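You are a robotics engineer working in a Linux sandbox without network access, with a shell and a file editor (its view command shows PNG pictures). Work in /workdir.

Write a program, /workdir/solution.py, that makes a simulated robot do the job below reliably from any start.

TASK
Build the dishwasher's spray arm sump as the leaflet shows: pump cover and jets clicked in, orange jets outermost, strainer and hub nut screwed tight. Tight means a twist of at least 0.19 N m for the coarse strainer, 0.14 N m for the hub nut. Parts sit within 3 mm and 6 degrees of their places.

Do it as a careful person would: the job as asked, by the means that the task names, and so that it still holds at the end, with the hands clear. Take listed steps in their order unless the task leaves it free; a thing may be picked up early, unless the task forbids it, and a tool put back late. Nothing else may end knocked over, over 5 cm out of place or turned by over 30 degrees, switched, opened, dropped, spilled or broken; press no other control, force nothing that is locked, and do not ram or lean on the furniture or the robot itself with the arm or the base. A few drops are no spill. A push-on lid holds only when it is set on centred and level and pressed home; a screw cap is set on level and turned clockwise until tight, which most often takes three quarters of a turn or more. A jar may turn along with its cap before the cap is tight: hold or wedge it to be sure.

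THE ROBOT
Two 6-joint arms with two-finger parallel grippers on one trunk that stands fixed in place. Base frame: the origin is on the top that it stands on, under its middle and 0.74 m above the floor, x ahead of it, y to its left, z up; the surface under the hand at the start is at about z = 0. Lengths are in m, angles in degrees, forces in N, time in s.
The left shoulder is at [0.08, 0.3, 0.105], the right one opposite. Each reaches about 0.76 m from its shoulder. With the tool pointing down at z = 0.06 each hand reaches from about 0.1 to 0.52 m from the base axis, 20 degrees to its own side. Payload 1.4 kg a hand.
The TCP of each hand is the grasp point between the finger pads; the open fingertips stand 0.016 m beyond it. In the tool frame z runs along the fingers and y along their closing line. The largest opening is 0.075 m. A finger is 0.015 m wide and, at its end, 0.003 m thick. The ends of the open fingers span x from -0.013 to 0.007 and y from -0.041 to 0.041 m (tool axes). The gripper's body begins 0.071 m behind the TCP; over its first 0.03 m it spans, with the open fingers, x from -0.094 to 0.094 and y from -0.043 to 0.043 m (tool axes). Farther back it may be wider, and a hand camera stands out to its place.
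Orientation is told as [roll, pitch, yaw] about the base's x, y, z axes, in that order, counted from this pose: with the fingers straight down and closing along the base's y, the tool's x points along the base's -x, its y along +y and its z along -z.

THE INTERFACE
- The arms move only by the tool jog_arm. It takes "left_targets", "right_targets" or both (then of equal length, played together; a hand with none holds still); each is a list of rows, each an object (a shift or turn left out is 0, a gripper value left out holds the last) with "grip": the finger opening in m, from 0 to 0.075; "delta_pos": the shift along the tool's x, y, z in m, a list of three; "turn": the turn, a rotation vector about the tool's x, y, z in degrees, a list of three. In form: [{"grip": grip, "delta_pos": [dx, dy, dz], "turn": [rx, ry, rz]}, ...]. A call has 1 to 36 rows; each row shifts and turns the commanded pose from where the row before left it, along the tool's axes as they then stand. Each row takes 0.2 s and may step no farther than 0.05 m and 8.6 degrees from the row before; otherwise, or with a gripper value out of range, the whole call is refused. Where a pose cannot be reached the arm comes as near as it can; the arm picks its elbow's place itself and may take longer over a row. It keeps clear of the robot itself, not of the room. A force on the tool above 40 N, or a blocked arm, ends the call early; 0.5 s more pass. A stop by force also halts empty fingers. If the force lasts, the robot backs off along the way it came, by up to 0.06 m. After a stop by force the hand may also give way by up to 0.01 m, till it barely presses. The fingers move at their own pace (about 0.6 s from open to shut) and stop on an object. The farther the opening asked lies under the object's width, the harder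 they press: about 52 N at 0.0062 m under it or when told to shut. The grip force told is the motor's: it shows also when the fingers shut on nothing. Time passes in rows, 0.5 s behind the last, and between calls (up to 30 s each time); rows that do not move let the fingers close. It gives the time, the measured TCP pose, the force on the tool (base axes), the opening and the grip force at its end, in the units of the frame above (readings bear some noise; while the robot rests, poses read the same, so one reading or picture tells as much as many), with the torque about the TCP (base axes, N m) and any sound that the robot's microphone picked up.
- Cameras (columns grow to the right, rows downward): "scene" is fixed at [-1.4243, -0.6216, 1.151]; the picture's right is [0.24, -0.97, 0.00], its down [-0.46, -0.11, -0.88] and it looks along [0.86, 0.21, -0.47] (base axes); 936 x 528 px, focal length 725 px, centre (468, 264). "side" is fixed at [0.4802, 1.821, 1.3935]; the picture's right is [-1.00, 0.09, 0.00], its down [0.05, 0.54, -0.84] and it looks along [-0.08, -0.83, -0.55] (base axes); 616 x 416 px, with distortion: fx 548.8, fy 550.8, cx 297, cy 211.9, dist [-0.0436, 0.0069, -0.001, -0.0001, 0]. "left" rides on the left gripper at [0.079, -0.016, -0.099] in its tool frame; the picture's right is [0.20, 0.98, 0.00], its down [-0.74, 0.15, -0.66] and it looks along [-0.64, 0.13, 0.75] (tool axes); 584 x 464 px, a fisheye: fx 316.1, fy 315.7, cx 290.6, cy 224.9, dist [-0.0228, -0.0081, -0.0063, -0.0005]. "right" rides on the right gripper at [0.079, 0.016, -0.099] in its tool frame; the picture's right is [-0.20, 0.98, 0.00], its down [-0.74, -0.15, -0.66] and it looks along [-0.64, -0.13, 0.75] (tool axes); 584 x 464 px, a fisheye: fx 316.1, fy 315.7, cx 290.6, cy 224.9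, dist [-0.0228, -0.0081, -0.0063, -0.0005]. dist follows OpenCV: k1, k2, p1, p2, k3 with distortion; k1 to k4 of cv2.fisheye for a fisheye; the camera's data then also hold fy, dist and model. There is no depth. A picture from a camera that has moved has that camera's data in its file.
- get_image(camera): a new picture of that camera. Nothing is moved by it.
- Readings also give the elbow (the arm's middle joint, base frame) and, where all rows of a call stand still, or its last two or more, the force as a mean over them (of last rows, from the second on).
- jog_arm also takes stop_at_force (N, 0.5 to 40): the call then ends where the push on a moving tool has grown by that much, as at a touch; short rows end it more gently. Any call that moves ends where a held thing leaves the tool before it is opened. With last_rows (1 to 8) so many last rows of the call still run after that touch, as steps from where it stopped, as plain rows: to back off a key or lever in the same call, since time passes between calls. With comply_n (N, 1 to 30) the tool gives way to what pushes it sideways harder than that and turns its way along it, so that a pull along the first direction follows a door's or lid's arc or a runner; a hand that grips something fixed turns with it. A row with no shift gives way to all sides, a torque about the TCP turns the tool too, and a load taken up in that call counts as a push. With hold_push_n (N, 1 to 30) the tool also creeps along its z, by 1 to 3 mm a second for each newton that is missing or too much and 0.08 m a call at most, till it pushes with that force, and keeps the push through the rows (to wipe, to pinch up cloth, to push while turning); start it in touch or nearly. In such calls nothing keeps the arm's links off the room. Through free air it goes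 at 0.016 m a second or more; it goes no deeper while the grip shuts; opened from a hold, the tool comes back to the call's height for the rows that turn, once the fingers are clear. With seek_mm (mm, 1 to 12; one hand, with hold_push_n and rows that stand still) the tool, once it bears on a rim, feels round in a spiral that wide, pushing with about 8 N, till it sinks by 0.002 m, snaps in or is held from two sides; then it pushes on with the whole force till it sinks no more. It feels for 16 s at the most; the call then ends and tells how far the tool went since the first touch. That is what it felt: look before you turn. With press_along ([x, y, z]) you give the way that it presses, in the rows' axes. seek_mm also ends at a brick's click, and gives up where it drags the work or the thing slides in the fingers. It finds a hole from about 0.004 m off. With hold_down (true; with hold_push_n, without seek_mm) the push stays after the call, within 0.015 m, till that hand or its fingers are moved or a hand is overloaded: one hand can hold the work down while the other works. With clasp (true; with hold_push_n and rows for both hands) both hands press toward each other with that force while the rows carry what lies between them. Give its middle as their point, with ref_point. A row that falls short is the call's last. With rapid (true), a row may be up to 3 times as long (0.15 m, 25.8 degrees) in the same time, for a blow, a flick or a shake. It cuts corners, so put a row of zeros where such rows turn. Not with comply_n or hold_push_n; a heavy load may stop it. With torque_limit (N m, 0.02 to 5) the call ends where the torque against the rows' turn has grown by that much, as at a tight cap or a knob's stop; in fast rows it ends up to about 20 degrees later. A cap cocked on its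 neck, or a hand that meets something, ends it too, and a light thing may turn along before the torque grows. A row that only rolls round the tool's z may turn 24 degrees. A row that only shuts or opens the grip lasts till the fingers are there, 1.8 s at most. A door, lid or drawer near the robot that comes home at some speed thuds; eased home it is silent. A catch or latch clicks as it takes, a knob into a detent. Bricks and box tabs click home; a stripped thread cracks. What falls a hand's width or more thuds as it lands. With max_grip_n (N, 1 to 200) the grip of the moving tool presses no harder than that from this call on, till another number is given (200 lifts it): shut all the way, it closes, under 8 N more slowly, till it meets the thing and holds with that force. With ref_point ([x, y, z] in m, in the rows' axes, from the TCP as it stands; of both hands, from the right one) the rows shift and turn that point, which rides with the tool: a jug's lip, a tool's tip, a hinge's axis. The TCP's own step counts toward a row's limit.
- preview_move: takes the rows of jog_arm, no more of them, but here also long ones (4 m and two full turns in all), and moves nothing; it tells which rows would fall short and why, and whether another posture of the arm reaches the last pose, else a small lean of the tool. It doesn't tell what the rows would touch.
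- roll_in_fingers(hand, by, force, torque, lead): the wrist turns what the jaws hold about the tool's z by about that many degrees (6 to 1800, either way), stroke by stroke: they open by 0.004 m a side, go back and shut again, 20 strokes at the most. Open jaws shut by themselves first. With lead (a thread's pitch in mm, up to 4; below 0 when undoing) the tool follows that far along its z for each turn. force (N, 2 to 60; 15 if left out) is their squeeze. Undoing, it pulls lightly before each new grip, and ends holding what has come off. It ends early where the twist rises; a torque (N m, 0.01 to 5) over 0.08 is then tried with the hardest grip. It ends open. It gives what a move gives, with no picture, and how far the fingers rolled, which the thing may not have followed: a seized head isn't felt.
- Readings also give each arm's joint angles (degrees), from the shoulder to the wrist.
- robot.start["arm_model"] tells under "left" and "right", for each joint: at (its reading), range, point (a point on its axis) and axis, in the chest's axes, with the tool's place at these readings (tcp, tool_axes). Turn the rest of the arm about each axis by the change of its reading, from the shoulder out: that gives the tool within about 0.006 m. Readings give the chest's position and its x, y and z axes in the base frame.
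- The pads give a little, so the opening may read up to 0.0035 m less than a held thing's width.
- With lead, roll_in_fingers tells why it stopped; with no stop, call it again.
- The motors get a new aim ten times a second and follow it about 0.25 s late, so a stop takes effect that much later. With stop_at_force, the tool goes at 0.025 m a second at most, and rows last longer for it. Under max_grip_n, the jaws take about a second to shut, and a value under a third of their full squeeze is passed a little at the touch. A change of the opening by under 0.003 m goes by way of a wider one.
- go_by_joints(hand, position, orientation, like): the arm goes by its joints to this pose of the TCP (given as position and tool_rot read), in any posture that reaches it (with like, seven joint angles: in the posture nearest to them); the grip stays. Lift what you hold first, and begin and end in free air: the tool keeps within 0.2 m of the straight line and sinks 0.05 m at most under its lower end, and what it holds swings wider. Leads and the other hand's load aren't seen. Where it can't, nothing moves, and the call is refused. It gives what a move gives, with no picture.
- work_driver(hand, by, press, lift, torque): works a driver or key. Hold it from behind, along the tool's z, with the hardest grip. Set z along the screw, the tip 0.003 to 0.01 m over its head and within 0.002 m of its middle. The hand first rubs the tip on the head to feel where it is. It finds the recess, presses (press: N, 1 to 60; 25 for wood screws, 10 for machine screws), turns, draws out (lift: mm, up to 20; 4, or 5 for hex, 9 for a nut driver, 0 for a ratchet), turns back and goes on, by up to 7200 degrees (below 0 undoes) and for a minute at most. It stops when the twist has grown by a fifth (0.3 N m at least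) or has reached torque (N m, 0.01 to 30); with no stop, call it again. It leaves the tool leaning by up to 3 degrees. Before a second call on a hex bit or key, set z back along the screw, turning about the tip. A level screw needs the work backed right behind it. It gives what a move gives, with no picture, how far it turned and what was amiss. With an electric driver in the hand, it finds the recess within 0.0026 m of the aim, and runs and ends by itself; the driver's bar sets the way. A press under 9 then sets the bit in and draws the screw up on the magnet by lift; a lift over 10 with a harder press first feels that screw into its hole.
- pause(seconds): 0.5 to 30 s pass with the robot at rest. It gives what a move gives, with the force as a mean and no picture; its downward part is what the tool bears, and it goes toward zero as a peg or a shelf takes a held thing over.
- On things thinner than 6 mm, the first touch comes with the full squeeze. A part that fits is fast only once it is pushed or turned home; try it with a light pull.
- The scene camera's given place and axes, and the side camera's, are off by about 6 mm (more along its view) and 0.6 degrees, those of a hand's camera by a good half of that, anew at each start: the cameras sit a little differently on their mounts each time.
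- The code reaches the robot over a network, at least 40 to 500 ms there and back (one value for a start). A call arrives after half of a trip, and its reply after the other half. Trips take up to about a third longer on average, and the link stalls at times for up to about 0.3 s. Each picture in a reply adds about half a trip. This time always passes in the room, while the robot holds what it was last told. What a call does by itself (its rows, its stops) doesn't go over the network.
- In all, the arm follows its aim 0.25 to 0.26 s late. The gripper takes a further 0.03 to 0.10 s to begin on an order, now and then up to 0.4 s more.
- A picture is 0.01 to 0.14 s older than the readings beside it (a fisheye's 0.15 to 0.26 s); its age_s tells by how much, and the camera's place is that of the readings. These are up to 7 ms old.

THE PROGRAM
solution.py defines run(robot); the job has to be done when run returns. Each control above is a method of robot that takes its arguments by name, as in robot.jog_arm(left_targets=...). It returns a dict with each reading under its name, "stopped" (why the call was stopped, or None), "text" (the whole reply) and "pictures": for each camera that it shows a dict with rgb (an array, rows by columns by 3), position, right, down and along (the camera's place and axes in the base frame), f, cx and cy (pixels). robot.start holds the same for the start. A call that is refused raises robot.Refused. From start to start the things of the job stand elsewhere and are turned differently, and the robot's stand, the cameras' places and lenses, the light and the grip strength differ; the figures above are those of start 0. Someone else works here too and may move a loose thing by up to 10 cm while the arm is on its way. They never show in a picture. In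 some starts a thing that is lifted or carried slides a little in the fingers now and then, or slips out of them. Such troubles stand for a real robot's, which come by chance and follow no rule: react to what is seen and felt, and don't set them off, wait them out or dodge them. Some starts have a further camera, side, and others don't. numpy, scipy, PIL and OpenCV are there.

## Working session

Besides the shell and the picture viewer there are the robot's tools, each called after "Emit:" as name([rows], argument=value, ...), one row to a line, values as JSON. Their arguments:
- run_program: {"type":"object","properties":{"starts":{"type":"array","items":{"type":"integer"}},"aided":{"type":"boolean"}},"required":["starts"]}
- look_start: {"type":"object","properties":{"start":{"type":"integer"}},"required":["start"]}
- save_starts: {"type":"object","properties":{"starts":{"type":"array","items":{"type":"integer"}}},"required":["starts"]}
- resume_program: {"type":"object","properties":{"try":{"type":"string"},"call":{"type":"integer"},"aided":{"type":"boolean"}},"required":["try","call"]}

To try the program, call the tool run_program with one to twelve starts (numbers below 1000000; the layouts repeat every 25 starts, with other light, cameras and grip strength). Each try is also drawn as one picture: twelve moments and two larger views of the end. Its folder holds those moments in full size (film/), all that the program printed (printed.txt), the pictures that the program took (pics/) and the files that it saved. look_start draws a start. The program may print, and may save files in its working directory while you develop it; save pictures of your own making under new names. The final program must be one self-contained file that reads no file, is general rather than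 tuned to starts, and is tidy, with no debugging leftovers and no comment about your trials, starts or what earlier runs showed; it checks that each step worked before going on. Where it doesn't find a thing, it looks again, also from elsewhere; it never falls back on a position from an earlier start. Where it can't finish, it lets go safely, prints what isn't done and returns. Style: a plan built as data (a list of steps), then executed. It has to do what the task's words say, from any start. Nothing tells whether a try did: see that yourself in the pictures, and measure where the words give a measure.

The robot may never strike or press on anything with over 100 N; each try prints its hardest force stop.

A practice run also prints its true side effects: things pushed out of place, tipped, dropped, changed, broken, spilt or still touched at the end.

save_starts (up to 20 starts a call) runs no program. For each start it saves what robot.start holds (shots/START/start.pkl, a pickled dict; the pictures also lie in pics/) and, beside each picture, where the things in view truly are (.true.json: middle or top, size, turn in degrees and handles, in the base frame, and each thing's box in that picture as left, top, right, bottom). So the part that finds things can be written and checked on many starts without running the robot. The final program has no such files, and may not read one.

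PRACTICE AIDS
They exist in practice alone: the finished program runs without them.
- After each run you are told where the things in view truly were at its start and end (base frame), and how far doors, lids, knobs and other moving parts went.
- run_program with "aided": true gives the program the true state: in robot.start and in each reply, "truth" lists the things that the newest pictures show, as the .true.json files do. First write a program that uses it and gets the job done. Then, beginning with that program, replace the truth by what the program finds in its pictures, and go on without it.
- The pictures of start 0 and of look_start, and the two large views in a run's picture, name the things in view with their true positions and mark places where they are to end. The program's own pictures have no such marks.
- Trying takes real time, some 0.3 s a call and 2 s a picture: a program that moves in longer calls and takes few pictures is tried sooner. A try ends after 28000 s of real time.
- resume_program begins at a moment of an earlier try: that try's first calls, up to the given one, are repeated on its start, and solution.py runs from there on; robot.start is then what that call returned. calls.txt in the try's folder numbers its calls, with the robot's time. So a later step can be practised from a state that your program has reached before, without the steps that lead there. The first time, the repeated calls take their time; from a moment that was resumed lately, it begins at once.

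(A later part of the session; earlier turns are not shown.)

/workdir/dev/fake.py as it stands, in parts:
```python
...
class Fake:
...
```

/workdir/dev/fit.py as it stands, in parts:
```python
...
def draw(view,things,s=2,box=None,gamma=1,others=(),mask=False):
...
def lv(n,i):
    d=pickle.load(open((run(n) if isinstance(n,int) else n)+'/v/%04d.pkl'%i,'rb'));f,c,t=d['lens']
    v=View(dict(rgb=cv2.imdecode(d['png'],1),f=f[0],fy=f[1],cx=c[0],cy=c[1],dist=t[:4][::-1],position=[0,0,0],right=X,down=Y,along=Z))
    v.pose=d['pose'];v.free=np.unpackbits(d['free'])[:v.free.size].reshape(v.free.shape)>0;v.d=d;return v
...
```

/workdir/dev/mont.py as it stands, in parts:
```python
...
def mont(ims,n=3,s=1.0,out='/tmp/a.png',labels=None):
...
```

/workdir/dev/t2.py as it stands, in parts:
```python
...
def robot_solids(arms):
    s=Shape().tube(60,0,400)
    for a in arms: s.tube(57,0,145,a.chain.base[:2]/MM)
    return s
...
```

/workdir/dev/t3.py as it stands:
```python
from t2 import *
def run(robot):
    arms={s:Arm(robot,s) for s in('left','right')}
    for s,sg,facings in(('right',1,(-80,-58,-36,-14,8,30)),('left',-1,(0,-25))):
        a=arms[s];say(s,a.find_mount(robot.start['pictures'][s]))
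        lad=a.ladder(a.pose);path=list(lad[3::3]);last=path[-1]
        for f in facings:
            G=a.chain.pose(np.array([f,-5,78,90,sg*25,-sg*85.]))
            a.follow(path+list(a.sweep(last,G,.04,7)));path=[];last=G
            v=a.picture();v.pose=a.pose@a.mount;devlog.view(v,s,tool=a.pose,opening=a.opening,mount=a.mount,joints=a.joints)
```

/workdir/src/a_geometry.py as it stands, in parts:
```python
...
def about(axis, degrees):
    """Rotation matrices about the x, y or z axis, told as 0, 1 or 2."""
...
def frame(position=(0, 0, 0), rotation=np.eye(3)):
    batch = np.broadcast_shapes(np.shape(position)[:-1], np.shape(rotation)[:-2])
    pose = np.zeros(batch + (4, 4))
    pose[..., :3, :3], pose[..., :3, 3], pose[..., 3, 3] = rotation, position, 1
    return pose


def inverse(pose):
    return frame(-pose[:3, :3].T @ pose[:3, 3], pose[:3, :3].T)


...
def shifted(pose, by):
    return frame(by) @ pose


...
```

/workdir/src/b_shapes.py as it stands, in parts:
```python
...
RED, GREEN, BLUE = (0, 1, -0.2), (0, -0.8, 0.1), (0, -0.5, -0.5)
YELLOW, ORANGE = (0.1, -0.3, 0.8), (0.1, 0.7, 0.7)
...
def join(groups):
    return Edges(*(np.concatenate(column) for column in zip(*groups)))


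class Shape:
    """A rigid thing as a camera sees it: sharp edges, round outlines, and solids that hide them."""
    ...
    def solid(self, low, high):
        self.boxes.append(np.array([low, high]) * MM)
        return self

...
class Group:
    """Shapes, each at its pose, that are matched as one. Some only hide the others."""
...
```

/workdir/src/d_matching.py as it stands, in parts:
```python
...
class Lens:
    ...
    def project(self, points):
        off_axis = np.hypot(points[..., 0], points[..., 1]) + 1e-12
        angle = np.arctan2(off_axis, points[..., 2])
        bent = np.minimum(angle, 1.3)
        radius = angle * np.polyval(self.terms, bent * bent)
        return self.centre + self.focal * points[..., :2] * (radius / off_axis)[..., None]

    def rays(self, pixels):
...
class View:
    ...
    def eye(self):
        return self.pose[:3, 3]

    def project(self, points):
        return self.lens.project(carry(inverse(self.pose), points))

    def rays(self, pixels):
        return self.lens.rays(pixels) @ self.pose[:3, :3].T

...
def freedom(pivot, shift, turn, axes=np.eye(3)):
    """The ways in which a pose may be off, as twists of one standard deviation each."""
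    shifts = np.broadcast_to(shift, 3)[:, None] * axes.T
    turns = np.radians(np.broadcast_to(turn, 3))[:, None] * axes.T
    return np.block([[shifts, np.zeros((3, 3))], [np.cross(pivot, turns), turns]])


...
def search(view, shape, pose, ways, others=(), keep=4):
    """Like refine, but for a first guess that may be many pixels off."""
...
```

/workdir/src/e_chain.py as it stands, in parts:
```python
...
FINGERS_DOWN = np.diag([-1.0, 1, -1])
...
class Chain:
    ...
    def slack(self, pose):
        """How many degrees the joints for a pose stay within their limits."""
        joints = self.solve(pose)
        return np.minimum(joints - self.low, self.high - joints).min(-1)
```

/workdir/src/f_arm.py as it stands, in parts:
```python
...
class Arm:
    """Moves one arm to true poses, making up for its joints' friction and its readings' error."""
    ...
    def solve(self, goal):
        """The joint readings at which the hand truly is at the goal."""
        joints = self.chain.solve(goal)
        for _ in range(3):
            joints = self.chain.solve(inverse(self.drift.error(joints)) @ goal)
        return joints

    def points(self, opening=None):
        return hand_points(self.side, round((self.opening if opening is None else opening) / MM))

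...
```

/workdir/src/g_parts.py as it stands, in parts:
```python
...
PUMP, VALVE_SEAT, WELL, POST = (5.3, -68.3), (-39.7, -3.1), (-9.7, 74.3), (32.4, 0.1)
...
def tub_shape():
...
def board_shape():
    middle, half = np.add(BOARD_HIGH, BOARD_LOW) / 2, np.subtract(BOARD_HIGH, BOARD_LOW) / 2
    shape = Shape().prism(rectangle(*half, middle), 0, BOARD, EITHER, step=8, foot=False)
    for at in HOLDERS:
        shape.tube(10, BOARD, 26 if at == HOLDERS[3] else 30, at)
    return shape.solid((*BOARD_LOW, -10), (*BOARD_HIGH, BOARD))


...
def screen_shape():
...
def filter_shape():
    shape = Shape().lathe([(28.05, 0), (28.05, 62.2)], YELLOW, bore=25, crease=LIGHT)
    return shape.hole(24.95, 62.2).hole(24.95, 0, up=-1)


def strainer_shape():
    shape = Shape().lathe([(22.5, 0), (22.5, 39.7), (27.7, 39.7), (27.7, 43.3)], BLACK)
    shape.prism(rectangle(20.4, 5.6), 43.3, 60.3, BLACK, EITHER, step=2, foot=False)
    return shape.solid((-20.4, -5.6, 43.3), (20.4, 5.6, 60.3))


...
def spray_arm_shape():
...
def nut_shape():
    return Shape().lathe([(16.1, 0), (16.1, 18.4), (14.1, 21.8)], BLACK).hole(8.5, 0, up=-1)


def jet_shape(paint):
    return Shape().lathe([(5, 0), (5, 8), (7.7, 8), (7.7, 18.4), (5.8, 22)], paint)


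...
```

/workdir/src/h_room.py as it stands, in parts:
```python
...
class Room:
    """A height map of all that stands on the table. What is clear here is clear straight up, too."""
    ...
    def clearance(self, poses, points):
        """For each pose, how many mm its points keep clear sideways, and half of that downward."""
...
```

View /tmp/a.png

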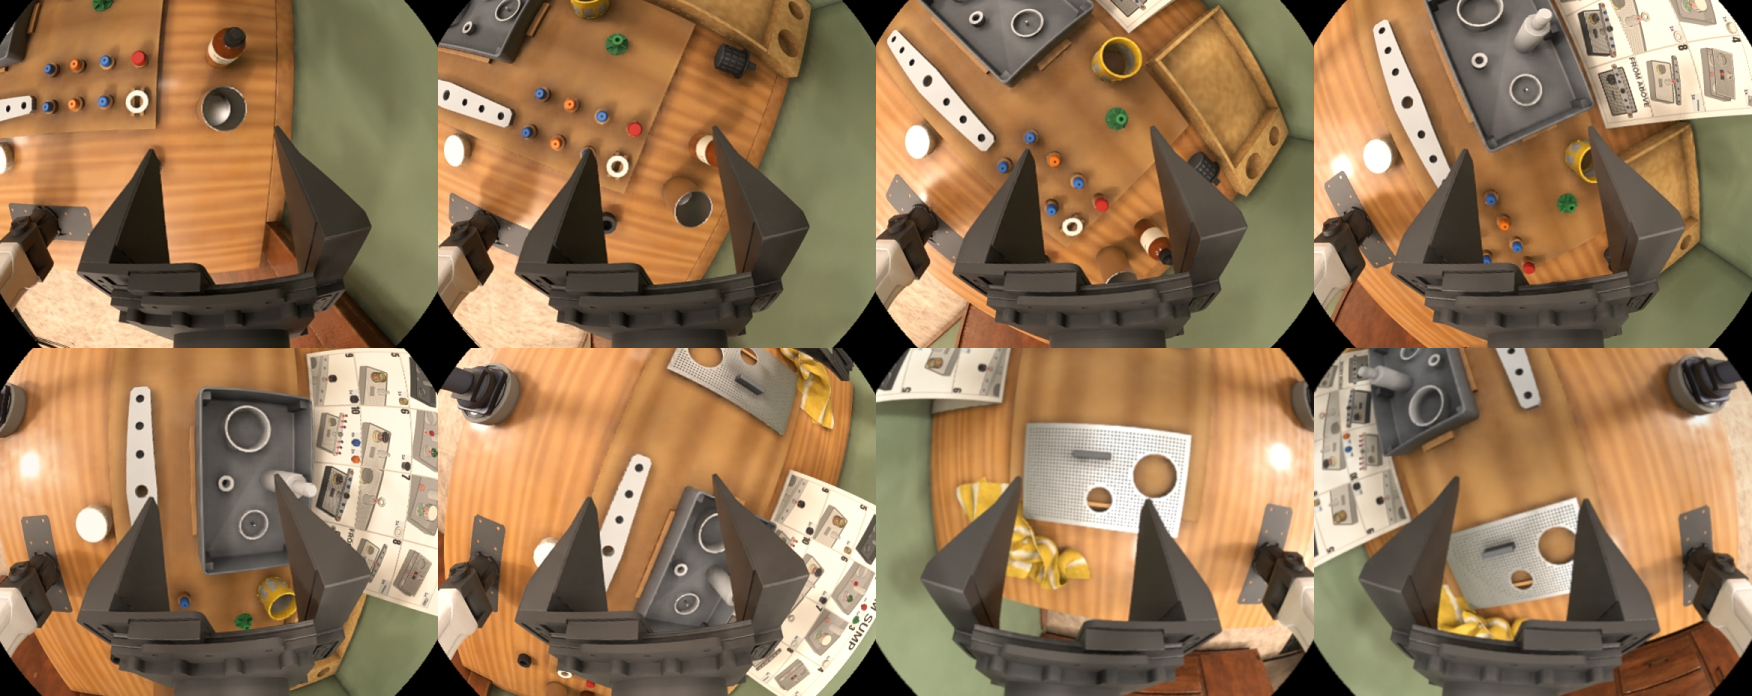

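```bash
cd /workdir
cat > /tmp/s8.py <<'E'
from fake import *
from t2 import *
J=frame((.4309,-.1597,0));f=Fake(9);A={s:Arm(f,s) for s in('left','right')}
at=lambda xy,z,yaw=0:J@frame(np.array([*xy,z])*MM,about(2,yaw))
leaf=Shape()
for k in range(12): leaf.solid((545+8*k,-310,0),(750,0,30*(k+1)))
base=[(robot_solids(A.values()),np.eye(4)),(tub_shape(),J),(board_shape(),J),(leaf,np.eye(4))]
scr=(screen_shape(),at((0,0),68,-90));fil=(filter_shape(),at(WELL,26));stra=(strainer_shape(),at(WELL,48));arm=(spray_arm_shape(),at(POST,114.5,90));nut=(nut_shape(),at(POST,131))
def table(name,side,solids,seat,c,depth,opening,lead,yaws=range(-150,151,15),leans=range(-10,61,5)):
    a=A[side];room=Room(base+solids);print(name,side,'yaws',list(yaws))
    for lean in leans:
        T=seat@frame(np.array(c)*MM)@frame((0,0,0),about(2,np.array(yaws))@FINGERS_DOWN@about(1,-lean))@frame(Z*(depth*MM-TIP))
        sl=np.minimum(a.chain.slack(T),a.chain.slack(shifted(T,Z*lead*MM)));cl=room.clearance(T,a.points(opening*MM))
        if (sl>4).any(): print('%3d'%lean,''.join(' %3d'%c if s>4 else '   .' for s,c in zip(sl,cl)))
table('screen','left',[],scr[1],(10,-31.3,15),8,20,85,(0,180))
table('filter','right',[scr],fil[1],(0,0,56),5,68,55,leans=range(0,31,10))
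table('strainer turn','right',[scr,fil],stra[1],(0,0,54),6,24,5,leans=range(0,31,5))
table('strainer in','right',[scr,fil],stra[1],(0,0,54),6,24,50,leans=range(0,31,10))
table('washer','right',[scr,fil,stra],at(POST,110.5),(0,0,3),1,40,42,leans=range(10,41,10))
for s in A: table('arm',s,[scr,fil,stra],arm[1],(0,0,9),4,56,38,(0,180))
table('nut','right',[scr,fil,stra,arm],nut[1],(0,0,12),4,42,5,leans=range(0,41,5))
table('jet far','right',[scr,fil,stra,arm,nut],at((32.4,132),123),(0,0,15),3,24,16,leans=range(10,51,10))
table('jet hub','right',[scr,fil,stra,arm,nut],at((32.4,52),123),(0,0,15),3,24,16,leans=range(10,51,10))
E
dev/py /tmp/s8.py
```

```text
screen left yaws [0, 180]
 50    6   .
 55   -1   .
 60   -1   .
filter right yaws [-150, -135, -120, -105, -90, -75, -60, -45, -30, -15, 0, 15, 30, 45, 60, 75, 90, 105, 120, 135, 150]
 10    .   .   .   .   .   .   .   .   .   .   .   .   9   .   .   .   .   .   .   .   .
 20    .   .   .   .   .   .   .   .   9   9   9   9   9   9   9   9   9   .   .   .   .
 30    .   .   .   .   .   .   .   .   9   9   9   9   9   9   6   6   9   9   .   .   .
strainer turn right yaws [-150, -135, -120, -105, -90, -75, -60, -45, -30, -15, 0, 15, 30, 45, 60, 75, 90, 105, 120, 135, 150]
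  0    .   .   .   .   .  13   .   .   .   .   .   .   .   .   .   .   .   .   .  13  13
 10    .   .   .   .   .   .   .  13  13  13  13  13  13  13  13  13  13  13   .   .   .
 15    .   .   .   .   .   .   .  13  13  13  13  13  13  13  13  13  13  13   .   .   .
 20    .   .   .   .   .   .   .  13  13  13  13  13  13  13  13  13  13  13   .   .   .
 25    .   .   .   .   .   .   .   9   9   9   9   9   9   9   9   9   9   9   .   .   .
 30    .   .   .   .   .   .   .   9   9   9   9   9   9   9   9   9   9   9   .   .   .
strainer in right yaws [-150, -135, -120, -105, -90, -75, -60, -45, -30, -15, 0, 15, 30, 45, 60, 75, 90, 105, 120, 135, 150]
 20    .   .   .   .   .   .   .   .   .  13  13  13  13  13  13  13  13   .   .   .   .
 30    .   .   .   .   .   .   .   .   9   9   9   9   9   9   9   9   9   .   .   .   .
washer right yaws [-150, -135, -120, -105, -90, -75, -60, -45, -30, -15, 0, 15, 30, 45, 60, 75, 90, 105, 120, 135, 150]
 20    .   .   .   .   .   .   .   .   2   2   2   2   2   2   2   .   .   .   .   .   .
 30    .   .   .   .   .   .   .   2   2   2   2   2   2   2   2   2   .   .   .   .   .
 40    .   .   .   .   .   .   .   2   2   2   2   2   2   2   2   2   .   .   .   .   .
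arm left yaws [0, 180]
 60    .  13
arm right yaws [0, 180]
 45   13   .
 50   13   .
 55   13   .
 60   13   .
nut right yaws [-150, -135, -120, -105, -90, -75, -60, -45, -30, -15, 0, 15, 30, 45, 60, 75, 90, 105, 120, 135, 150]
 15    .   .   .   .   .   .   .   .   .   9   9   9   9   9   9   .   .   .   .   .   .
 20    .   .   .   .   .   .   .   .   9   9   9   9   9   9   9   9   .   .   .   .   .
 25    .   .   .   .   .   .   .   9   9   9   9   9   9   9   9   9   .   .   .   .   .
 30    .   .   .   .   .   .   .   9   9   9   9   9   9   9   9   9   .   .   .   .   .
 35    .   .   .   .   .   .   .   9   9   9   9   9   9   9   9   9   9   .   .   .   .
 40    .   .   .   .   .   .   .   9   9   9   9   9   9   9   9   9   9   .   .   .   .
jet far right yaws [-150, -135, -120, -105, -90, -75, -60, -45, -30, -15, 0, 15, 30, 45, 60, 75, 90, 105, 120, 135, 150]
 30    .   .   .   .   .   .   .   .   .   2   2   2   2   2   2   2   .   .   .   .   .
 40    .   .   .   .   .   .   .   .   .   2   2   2   2   2   2   2   2   .   .   .   .
 50    .   .   .   .   .   .   .   .   0   0   0   0   0   0   0   0  -1   .   .   .   .
jet hub right yaws [-150, -135, -120, -105, -90, -75, -60, -45, -30, -15, 0, 15, 30, 45, 60, 75, 90, 105, 120, 135, 150]
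 20    .   .   .   .   .   .   .   .   .   4   4   4   4   4   4   .   .   .   .   .   .
 30    .   .   .   .   .   .   .   .   2   2   2   2   2   2   2   2   .   .   .   .   .
 40    .   .   .   .   .   .   .   .   2   2   2   2   2   2   2   2   2   .   .   .   .
 50    .   .   .   .   .   .   .   0   0   0   0   0   0   0   0   0   0   .   .   .   .
```

```bash
cd /workdir; cat > dev/sv.py <<'E'
from fit import *
from g_parts import *
J=frame((.4309,-.1597,0))
SC=Group([(tub_shape(),J),(board_shape(),J)]+[(jet_shape(ORANGE if y==-.403 else BLUE),frame((x,y,.022))) for x in(.265,.323) for y in(-.355,-.403,-.451)])
def allv(r): return [lv(r,int(d[-8:-4])) for d in sorted(glob.glob(r+'/v/*.pkl'))]
def located(n):
    V=allv('/workdir/runs/009_start%d'%n)
    for v in V:
        m=search(v,SC,np.eye(4),freedom(v.eye,.007,2.),keep=3);v.pose=inverse(m.pose)@v.pose;v.m=m
    return V
def wire(v,P,s=1.5,im=None):
    if im is None: im=draw(v,[],s)
    for a,b in P:
        u=(v.project(np.linspace(a,b,20)*MM)+.5)*s-.5;cv2.polylines(im,[np.rint(u*16).astype(np.int32)],False,(255,255,0),1,cv2.LINE_AA,4)
    return im
def tri(*obs):
    A=np.zeros((3,3));b=np.zeros(3)
    for v,u in obs:
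        d=v.rays(np.array(u,float));M=np.eye(3)-np.outer(d,d);A+=M;b+=M@v.eye
    return np.linalg.solve(A,b)*1000
E
cat > /tmp/s9.py <<'E'
from sv import *
V=located(26);print([round(v.m.count) for v in V]);pickle.dump(V,open('/tmp/v26.pkl','wb'))
mont([draw(V[i],[],1.5) for i in(1,2,3,4)],2)
E
dev/py /tmp/s9.py
```

```text
[210, 333, 450, 649, 632, 321, 45, 453]
```

View /tmp/a.png

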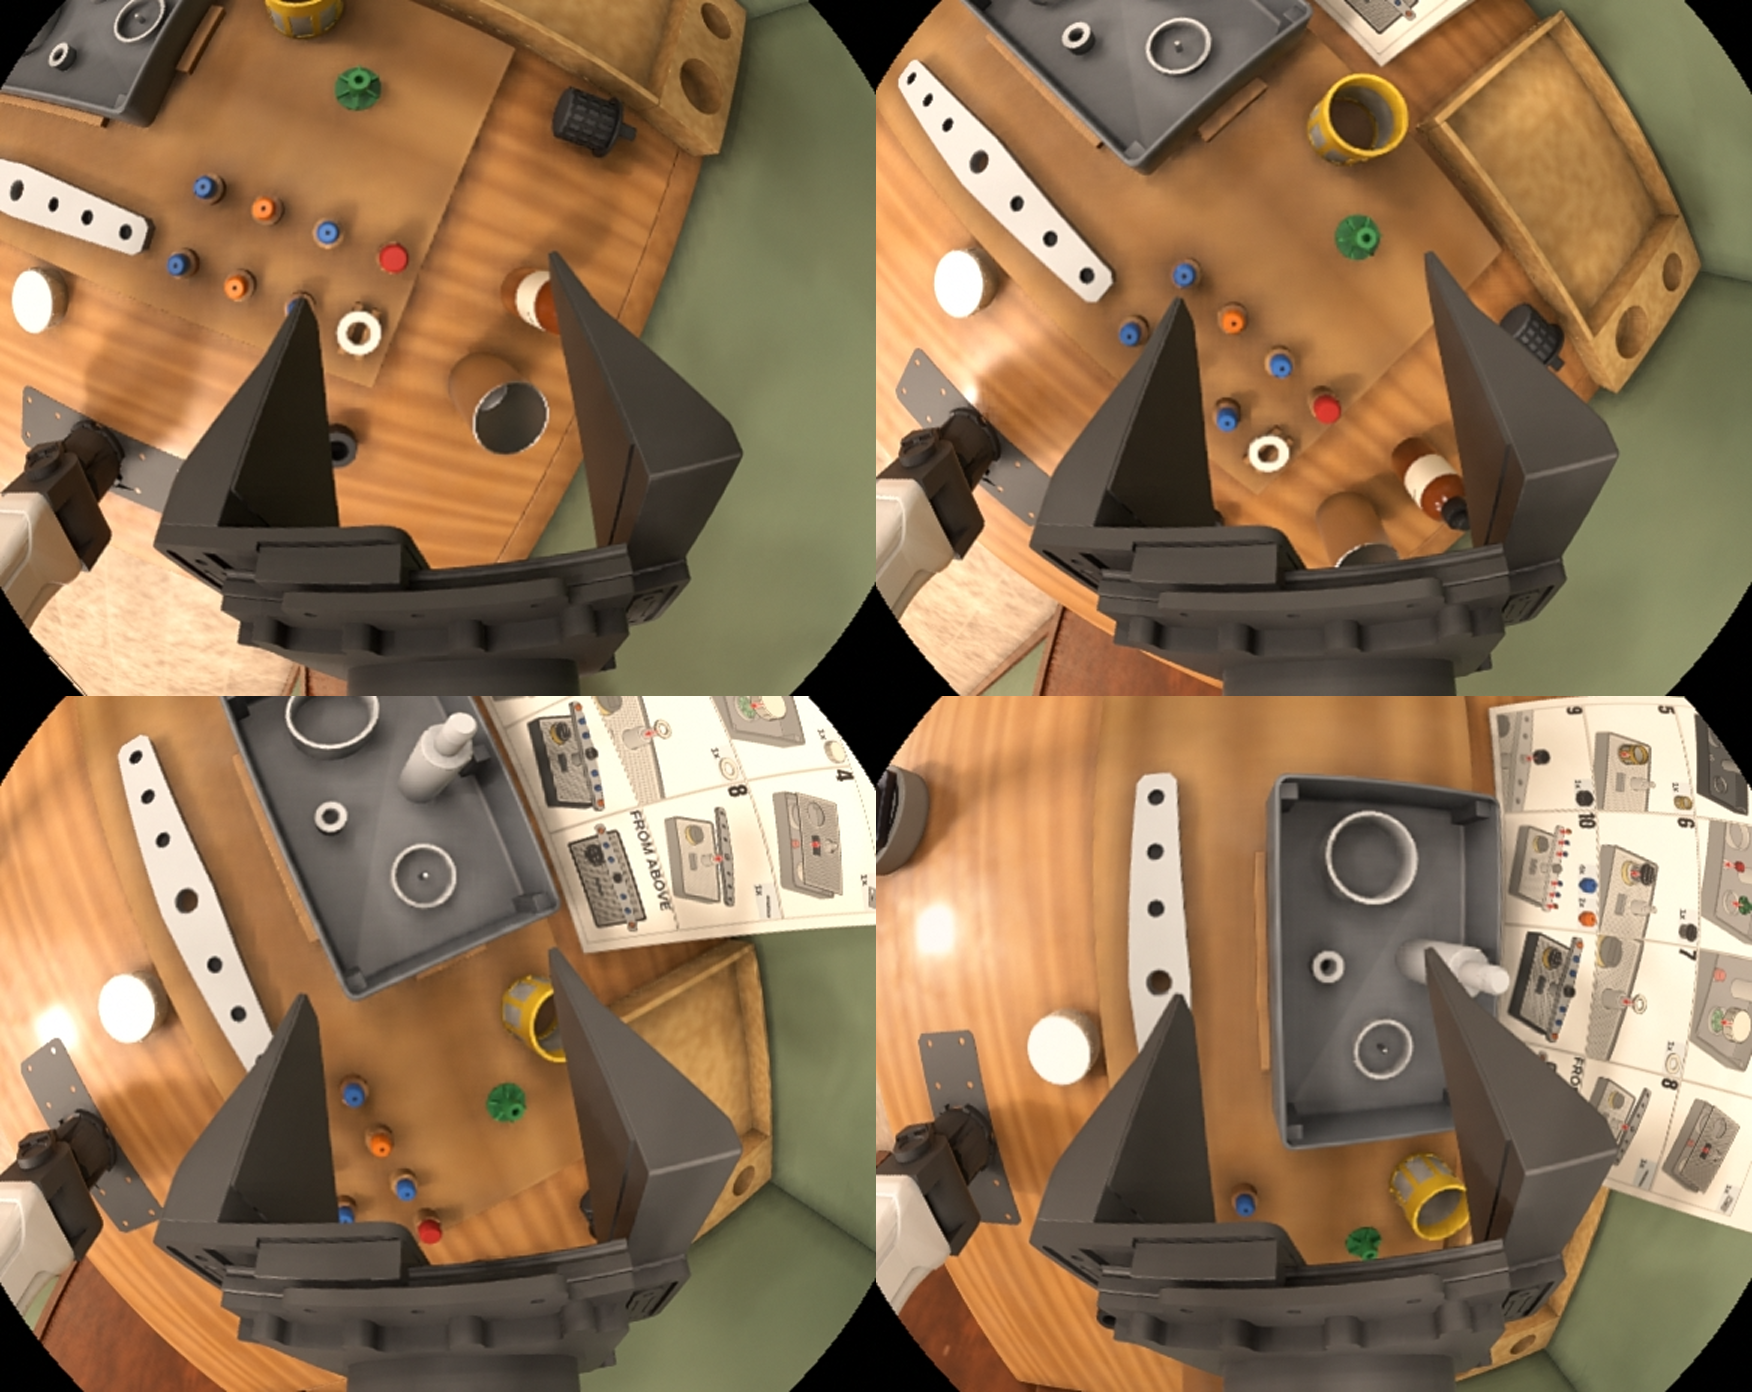

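```bash
cd /workdir && ls && wc -l src/*.py dev/*.py && cat src/a_geometry.py src/b_shapes.py
```

```text
dev
old
pics
runs
shots
solution.py
src
start0
  102 src/a_geometry.py
  158 src/b_shapes.py
   69 src/c_gripper.py
  210 src/d_matching.py
   22 src/devlog.py
   71 src/e_chain.py
  220 src/f_arm.py
  104 src/g_parts.py
   39 src/h_room.py
   32 dev/arm1.py
   38 dev/ba0.py
   48 dev/base.py
   31 dev/cam.py
   18 dev/expl.py
   22 dev/fake.py
   19 dev/fing0.py
   32 dev/fing1.py
   79 dev/fit.py
   15 dev/kin1.py
   29 dev/kin2.py
   14 dev/kin3.py
    9 dev/ld.py
    7 dev/loc5.py
   12 dev/mont.py
   44 dev/parts1.py
   17 dev/scr1.py
   49 dev/sump1.py
   20 dev/sv.py
   61 dev/t1.py
   26 dev/t2.py
   10 dev/t3.py
 1627 total
"""Builds the dishwasher's spray arm sump as the leaflet shows.

The hand cameras do all the measuring. Each picture is matched with edge models of the sump, its
board and the parts; that tells where the hand truly is, how a part sits in the fingers and how far
it is from its seat. Poses are 4 x 4 matrices, lengths are in m, the models' own sizes in mm.
"""
from collections import namedtuple
from dataclasses import dataclass, field
from functools import lru_cache
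from itertools import combinations, product

import cv2
import numpy as np
from scipy.spatial.transform import Rotation

MM = 0.001
X, Y, Z = np.eye(3)


# ---------------------------------------------------------------- geometry

def unit(v):
    v = np.asarray(v, float)
    return v / (np.linalg.norm(v, axis=-1, keepdims=True) + 1e-12)


def spin(rotvec):
    """Rotation matrix of a rotation vector in degrees."""
    return cv2.Rodrigues(np.radians(np.asarray(rotvec, float)))[0]


def spin_of(matrix):
    """Rotation vector in degrees of a rotation matrix."""
    return Rotation.from_matrix(matrix[:3, :3]).as_rotvec(degrees=True)


def about(axis, degrees):
    """Rotation matrices about the x, y or z axis, told as 0, 1 or 2."""
    angle, first, second = np.radians(degrees), (axis + 1) % 3, (axis + 2) % 3
    matrix = np.zeros(np.shape(angle) + (3, 3))
    matrix[..., axis, axis] = 1
    matrix[..., first, first] = matrix[..., second, second] = np.cos(angle)
    matrix[..., second, first], matrix[..., first, second] = np.sin(angle), -np.sin(angle)
    return matrix


def frame(position=(0, 0, 0), rotation=np.eye(3)):
    batch = np.broadcast_shapes(np.shape(position)[:-1], np.shape(rotation)[:-2])
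    pose = np.zeros(batch + (4, 4))
    pose[..., :3, :3], pose[..., :3, 3], pose[..., 3, 3] = rotation, position, 1
    return pose


def inverse(pose):
    return frame(-pose[:3, :3].T @ pose[:3, 3], pose[:3, :3].T)


def carry(pose, points):
    if pose.ndim == 3:
        return np.asarray(points, float) @ pose[:, :3, :3].transpose(0, 2, 1) + pose[:, None, :3, 3]
    return np.asarray(points, float) @ pose[:3, :3].T + pose[:3, 3]


def shifted(pose, by):
    return frame(by) @ pose


def turn_about(pivot, rotvec):
    rotation = spin(rotvec)
    return frame(pivot - rotation @ pivot, rotation)


def angle_between(a, b):
    return np.degrees(np.arccos(np.clip(unit(a) @ unit(b), -1, 1)))


def swing(a, b):
    """The shortest rotation vector that takes direction a to direction b."""
    return unit(np.cross(a, b)) * angle_between(a, b)


def heading(degrees):
    return about(2, degrees)[..., 0]


def bearing(v):
    return np.degrees(np.arctan2(v[..., 1], v[..., 0]))


def wrap(degrees, period=360):
    return (degrees + period / 2) % period - period / 2


def between(a, b, share):
    """The pose that lies this share of the way from a to b."""
    rotation = spin(share * spin_of(b @ inverse(a))) @ a[:3, :3]
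    return frame(a[:3, 3] + share * (b[:3, 3] - a[:3, 3]), rotation)


def gap(a, b):
    """Distance and angle between two poses."""
    return np.linalg.norm(a[:3, 3] - b[:3, 3]), np.linalg.norm(spin_of(b @ inverse(a)))
from a_geometry import *  # DEV


# ---------------------------------------------------------------- edge models

# A paint tells how a surface stands out from what lies behind it, as weights on the logarithms
# of brightness, red over green and green over blue.
LIGHT, DARK = (1, 0, 0), (-1, 0, 0)
WHITE, BLACK, GREY = (0.8, -0.5, -0.5), (-0.8, -0.4, -0.4), (-0.15, -0.8, -0.8)
RED, GREEN, BLUE = (0, 1, -0.2), (0, -0.8, 0.1), (0, -0.5, -0.5)
YELLOW, ORANGE = (0.1, -0.3, 0.8), (0.1, 0.7, 0.7)
EITHER = (0, 0, 0)

Edges = namedtuple("Edges", "point tangent outward paint")


def join(groups):
    return Edges(*(np.concatenate(column) for column in zip(*groups)))


class Shape:
    """A rigid thing as a camera sees it: sharp edges, round outlines, and solids that hide them."""

    def __init__(self):
        self.sharp = np.zeros((0, 6, 3))
        self.cones, self.tubes, self.boxes = [], [], []

    def add_edge(self, point, tangent, face, other_face, paint, crease):
        """Edge points between two faces. Where both faces show, the crease's paint counts."""
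        crease = (np.nan,) * 3 if crease is None else crease
        columns = np.broadcast_arrays(point * MM, tangent, face, other_face, paint, crease)
        self.sharp = np.concatenate([self.sharp, np.stack(columns, axis=1)])

    def circle(self, radius, z, paint, at=(0, 0), faces=((0, 1), (1, 0)), crease=LIGHT):
        """A round edge; its two faces are given by their normals as (radial, upward)."""
        count = int(np.clip(2.6 * radius, 16, 64))
        ring = heading(np.arange(count) * 360 / count)
        normals = [unit(ring * radial + Z * upward) for radial, upward in faces]
        self.add_edge(ring * radius + [*at, z], np.cross(Z, ring), *normals, paint, crease)
        return self

    def lathe(self, profile, paint, at=(0, 0), bore=0, crease=None):
        """A turned body, by the (radius, z) corners of its outside from the bottom up."""
        corners = np.array([(0, profile[0][1]), *profile, (0, profile[-1][1])], float)
        normals = unit(np.diff(corners, axis=0)[:, ::-1] * [1, -1])
        for (radius, z), below, above in zip(profile, normals, normals[1:]):
            if below[0] * above[1] - below[1] * above[0] > 0.01:
                self.circle(radius, z, paint, at, (above, below), crease)
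        for (r0, z0), (r1, z1) in zip(profile, profile[1:]):
            if z1 > z0:
                self.cones.append((np.array([*at, r0, z0, r1, z1]) * MM, paint))
                self.tube(min(r0, r1), z0, z1, at, bore)
        return self

    def hole(self, radius, z, at=(0, 0), paint=LIGHT, crease=LIGHT, up=1):
        return self.circle(radius, z, paint, at, ((0, up), (-1, 0)), crease)

    def line(self, start, end, face, other_face, paint, crease=None, step=6):
        start, end = np.array(start, float), np.array(end, float)
        count = max(2, int(np.linalg.norm(end - start) / step))
        points = start + np.outer((np.arange(count) + 0.5) / count, end - start)
        self.add_edge(points, unit(end - start), unit(face), unit(other_face), paint, crease)
        return self

    def prism(self, outline, z0, z1, paint, crease=LIGHT, step=6, foot=True):
        """The top and bottom edges of an upright body with an anticlockwise outline."""
        for a, b in zip(outline, [*outline[1:], outline[0]]):
            side = (b[1] - a[1], a[0] - b[0], 0)
            self.line((*a, z1), (*b, z1), Z, side, paint, crease, step)
            if foot:
                self.line((*a, z0), (*b, z0), side, -Z, paint, None, step)
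        return self

    def solid(self, low, high):
        self.boxes.append(np.array([low, high]) * MM)
        return self

    def edges(self, eye):
        """The edges that face an eye in the shape's own frame, hidden or not."""
        point, tangent, face, other, paint, crease = self.sharp.transpose(1, 0, 2)
        sight = unit(eye - point)
        shows, other_shows = (face * sight).sum(1) > 0, (other * sight).sum(1) > 0
        outline = shows != other_shows
        keep = outline | (shows & other_shows & ~np.isnan(crease[:, 0]))
        outward = np.where(outline[:, None], face + other, other - face)
        paint = np.where(outline[:, None], paint, crease)
        groups = [Edges(point[keep], tangent[keep], outward[keep], paint[keep])]
        for (x, y, r0, z0, r1, z1), cone_paint in self.cones:
            offset, slope = eye - [x, y, z0], (r1 - r0) / (z1 - z0)
            cosine = (r0 + slope * offset[2]) / (np.hypot(*offset[:2]) + 1e-9)
            if abs(cosine) >= 1:
                continue
            count = max(1, int((z1 - z0) / 0.0025))
            height = (np.arange(count)[:, None] + 0.5) / count * (z1 - z0)
            for side in (-1, 1):
                out = heading(bearing(offset) + side * np.degrees(np.arccos(cosine)))
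                along = Z + slope * out
                points = [x, y, z0] + r0 * out + height * along
                groups.append(Edges(*np.broadcast_arrays(points, unit(along), out, cone_paint)))
        return join(groups)

    def hides(self, points, eye, margin=-0.0004):
        """Which points have one of the solids, grown by the margin, between them and the eye."""
        sight = eye - points
        sight = np.where(np.abs(sight) < 1e-9, 1e-9, sight)
        hidden = np.zeros(len(points), bool)
        for low, high in self.boxes:
            t0, t1 = (low - margin - points) / sight, (high + margin - points) / sight
            enter, leave = np.minimum(t0, t1).max(1), np.maximum(t0, t1).min(1)
            hidden |= np.maximum(enter, 0) < np.minimum(leave, 1)
        for x, y, bore, radius, z0, z1 in self.tubes:
            ends = (np.array([[z0 - margin], [z1 + margin]]) - points[:, 2]) / sight[:, 2]
            enter, leave = np.maximum(ends.min(0), 0), np.minimum(ends.max(0), 1)
            start, run = points[:, :2] - [x, y], sight[:, :2]
            nearest = np.clip(-(start * run).sum(1) / (run * run).sum(1), enter, leave)
            least, first, last = (np.hypot(*(start + run * t[:, None]).T)
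                                  for t in (nearest, enter, leave))
            hidden |= ((enter < leave) & (least < radius + margin)
                       & (np.maximum(first, last) > bore - margin))
        return hidden

    def tube(self, radius, z0, z1, at=(0, 0), bore=0):
        self.tubes.append(np.array([*at, bore, radius, z0, z1]) * MM)
        return self

    def pieces(self):
        """The corners of each solid."""
        ring = heading(np.arange(16) * 22.5)
        return ([np.array(list(product(*box.T))) for box in self.boxes]
                + [np.vstack([ring * radius + [x, y, z] for z in heights])
                   for x, y, _, radius, *heights in self.tubes])


def rectangle(half_x, half_y, at=(0, 0)):
    return [(at[0] + sx * half_x, at[1] + sy * half_y)
            for sx, sy in ((-1, -1), (1, -1), (1, 1), (-1, 1))]


class Group:
    """Shapes, each at its pose, that are matched as one. Some only hide the others."""

    def __init__(self, members, screens=()):
        self.members, self.all = list(members), [*members, *screens]

    def edges(self, eye):
        groups = []
        for shape, pose in self.members:
            point, tangent, outward, paint = shape.edges(carry(inverse(pose), eye))
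            turn = pose[:3, :3].T
            groups.append(Edges(carry(pose, point), tangent @ turn, outward @ turn, paint))
        return join(groups)

    def hides(self, points, eye, margin=-0.0004):
        hidden = np.zeros(len(points), bool)
        for shape, pose in self.all:
            into, left = inverse(pose), ~hidden
            hidden[left] = shape.hides(carry(into, points[left]), carry(into, eye), margin)
        return hidden
```

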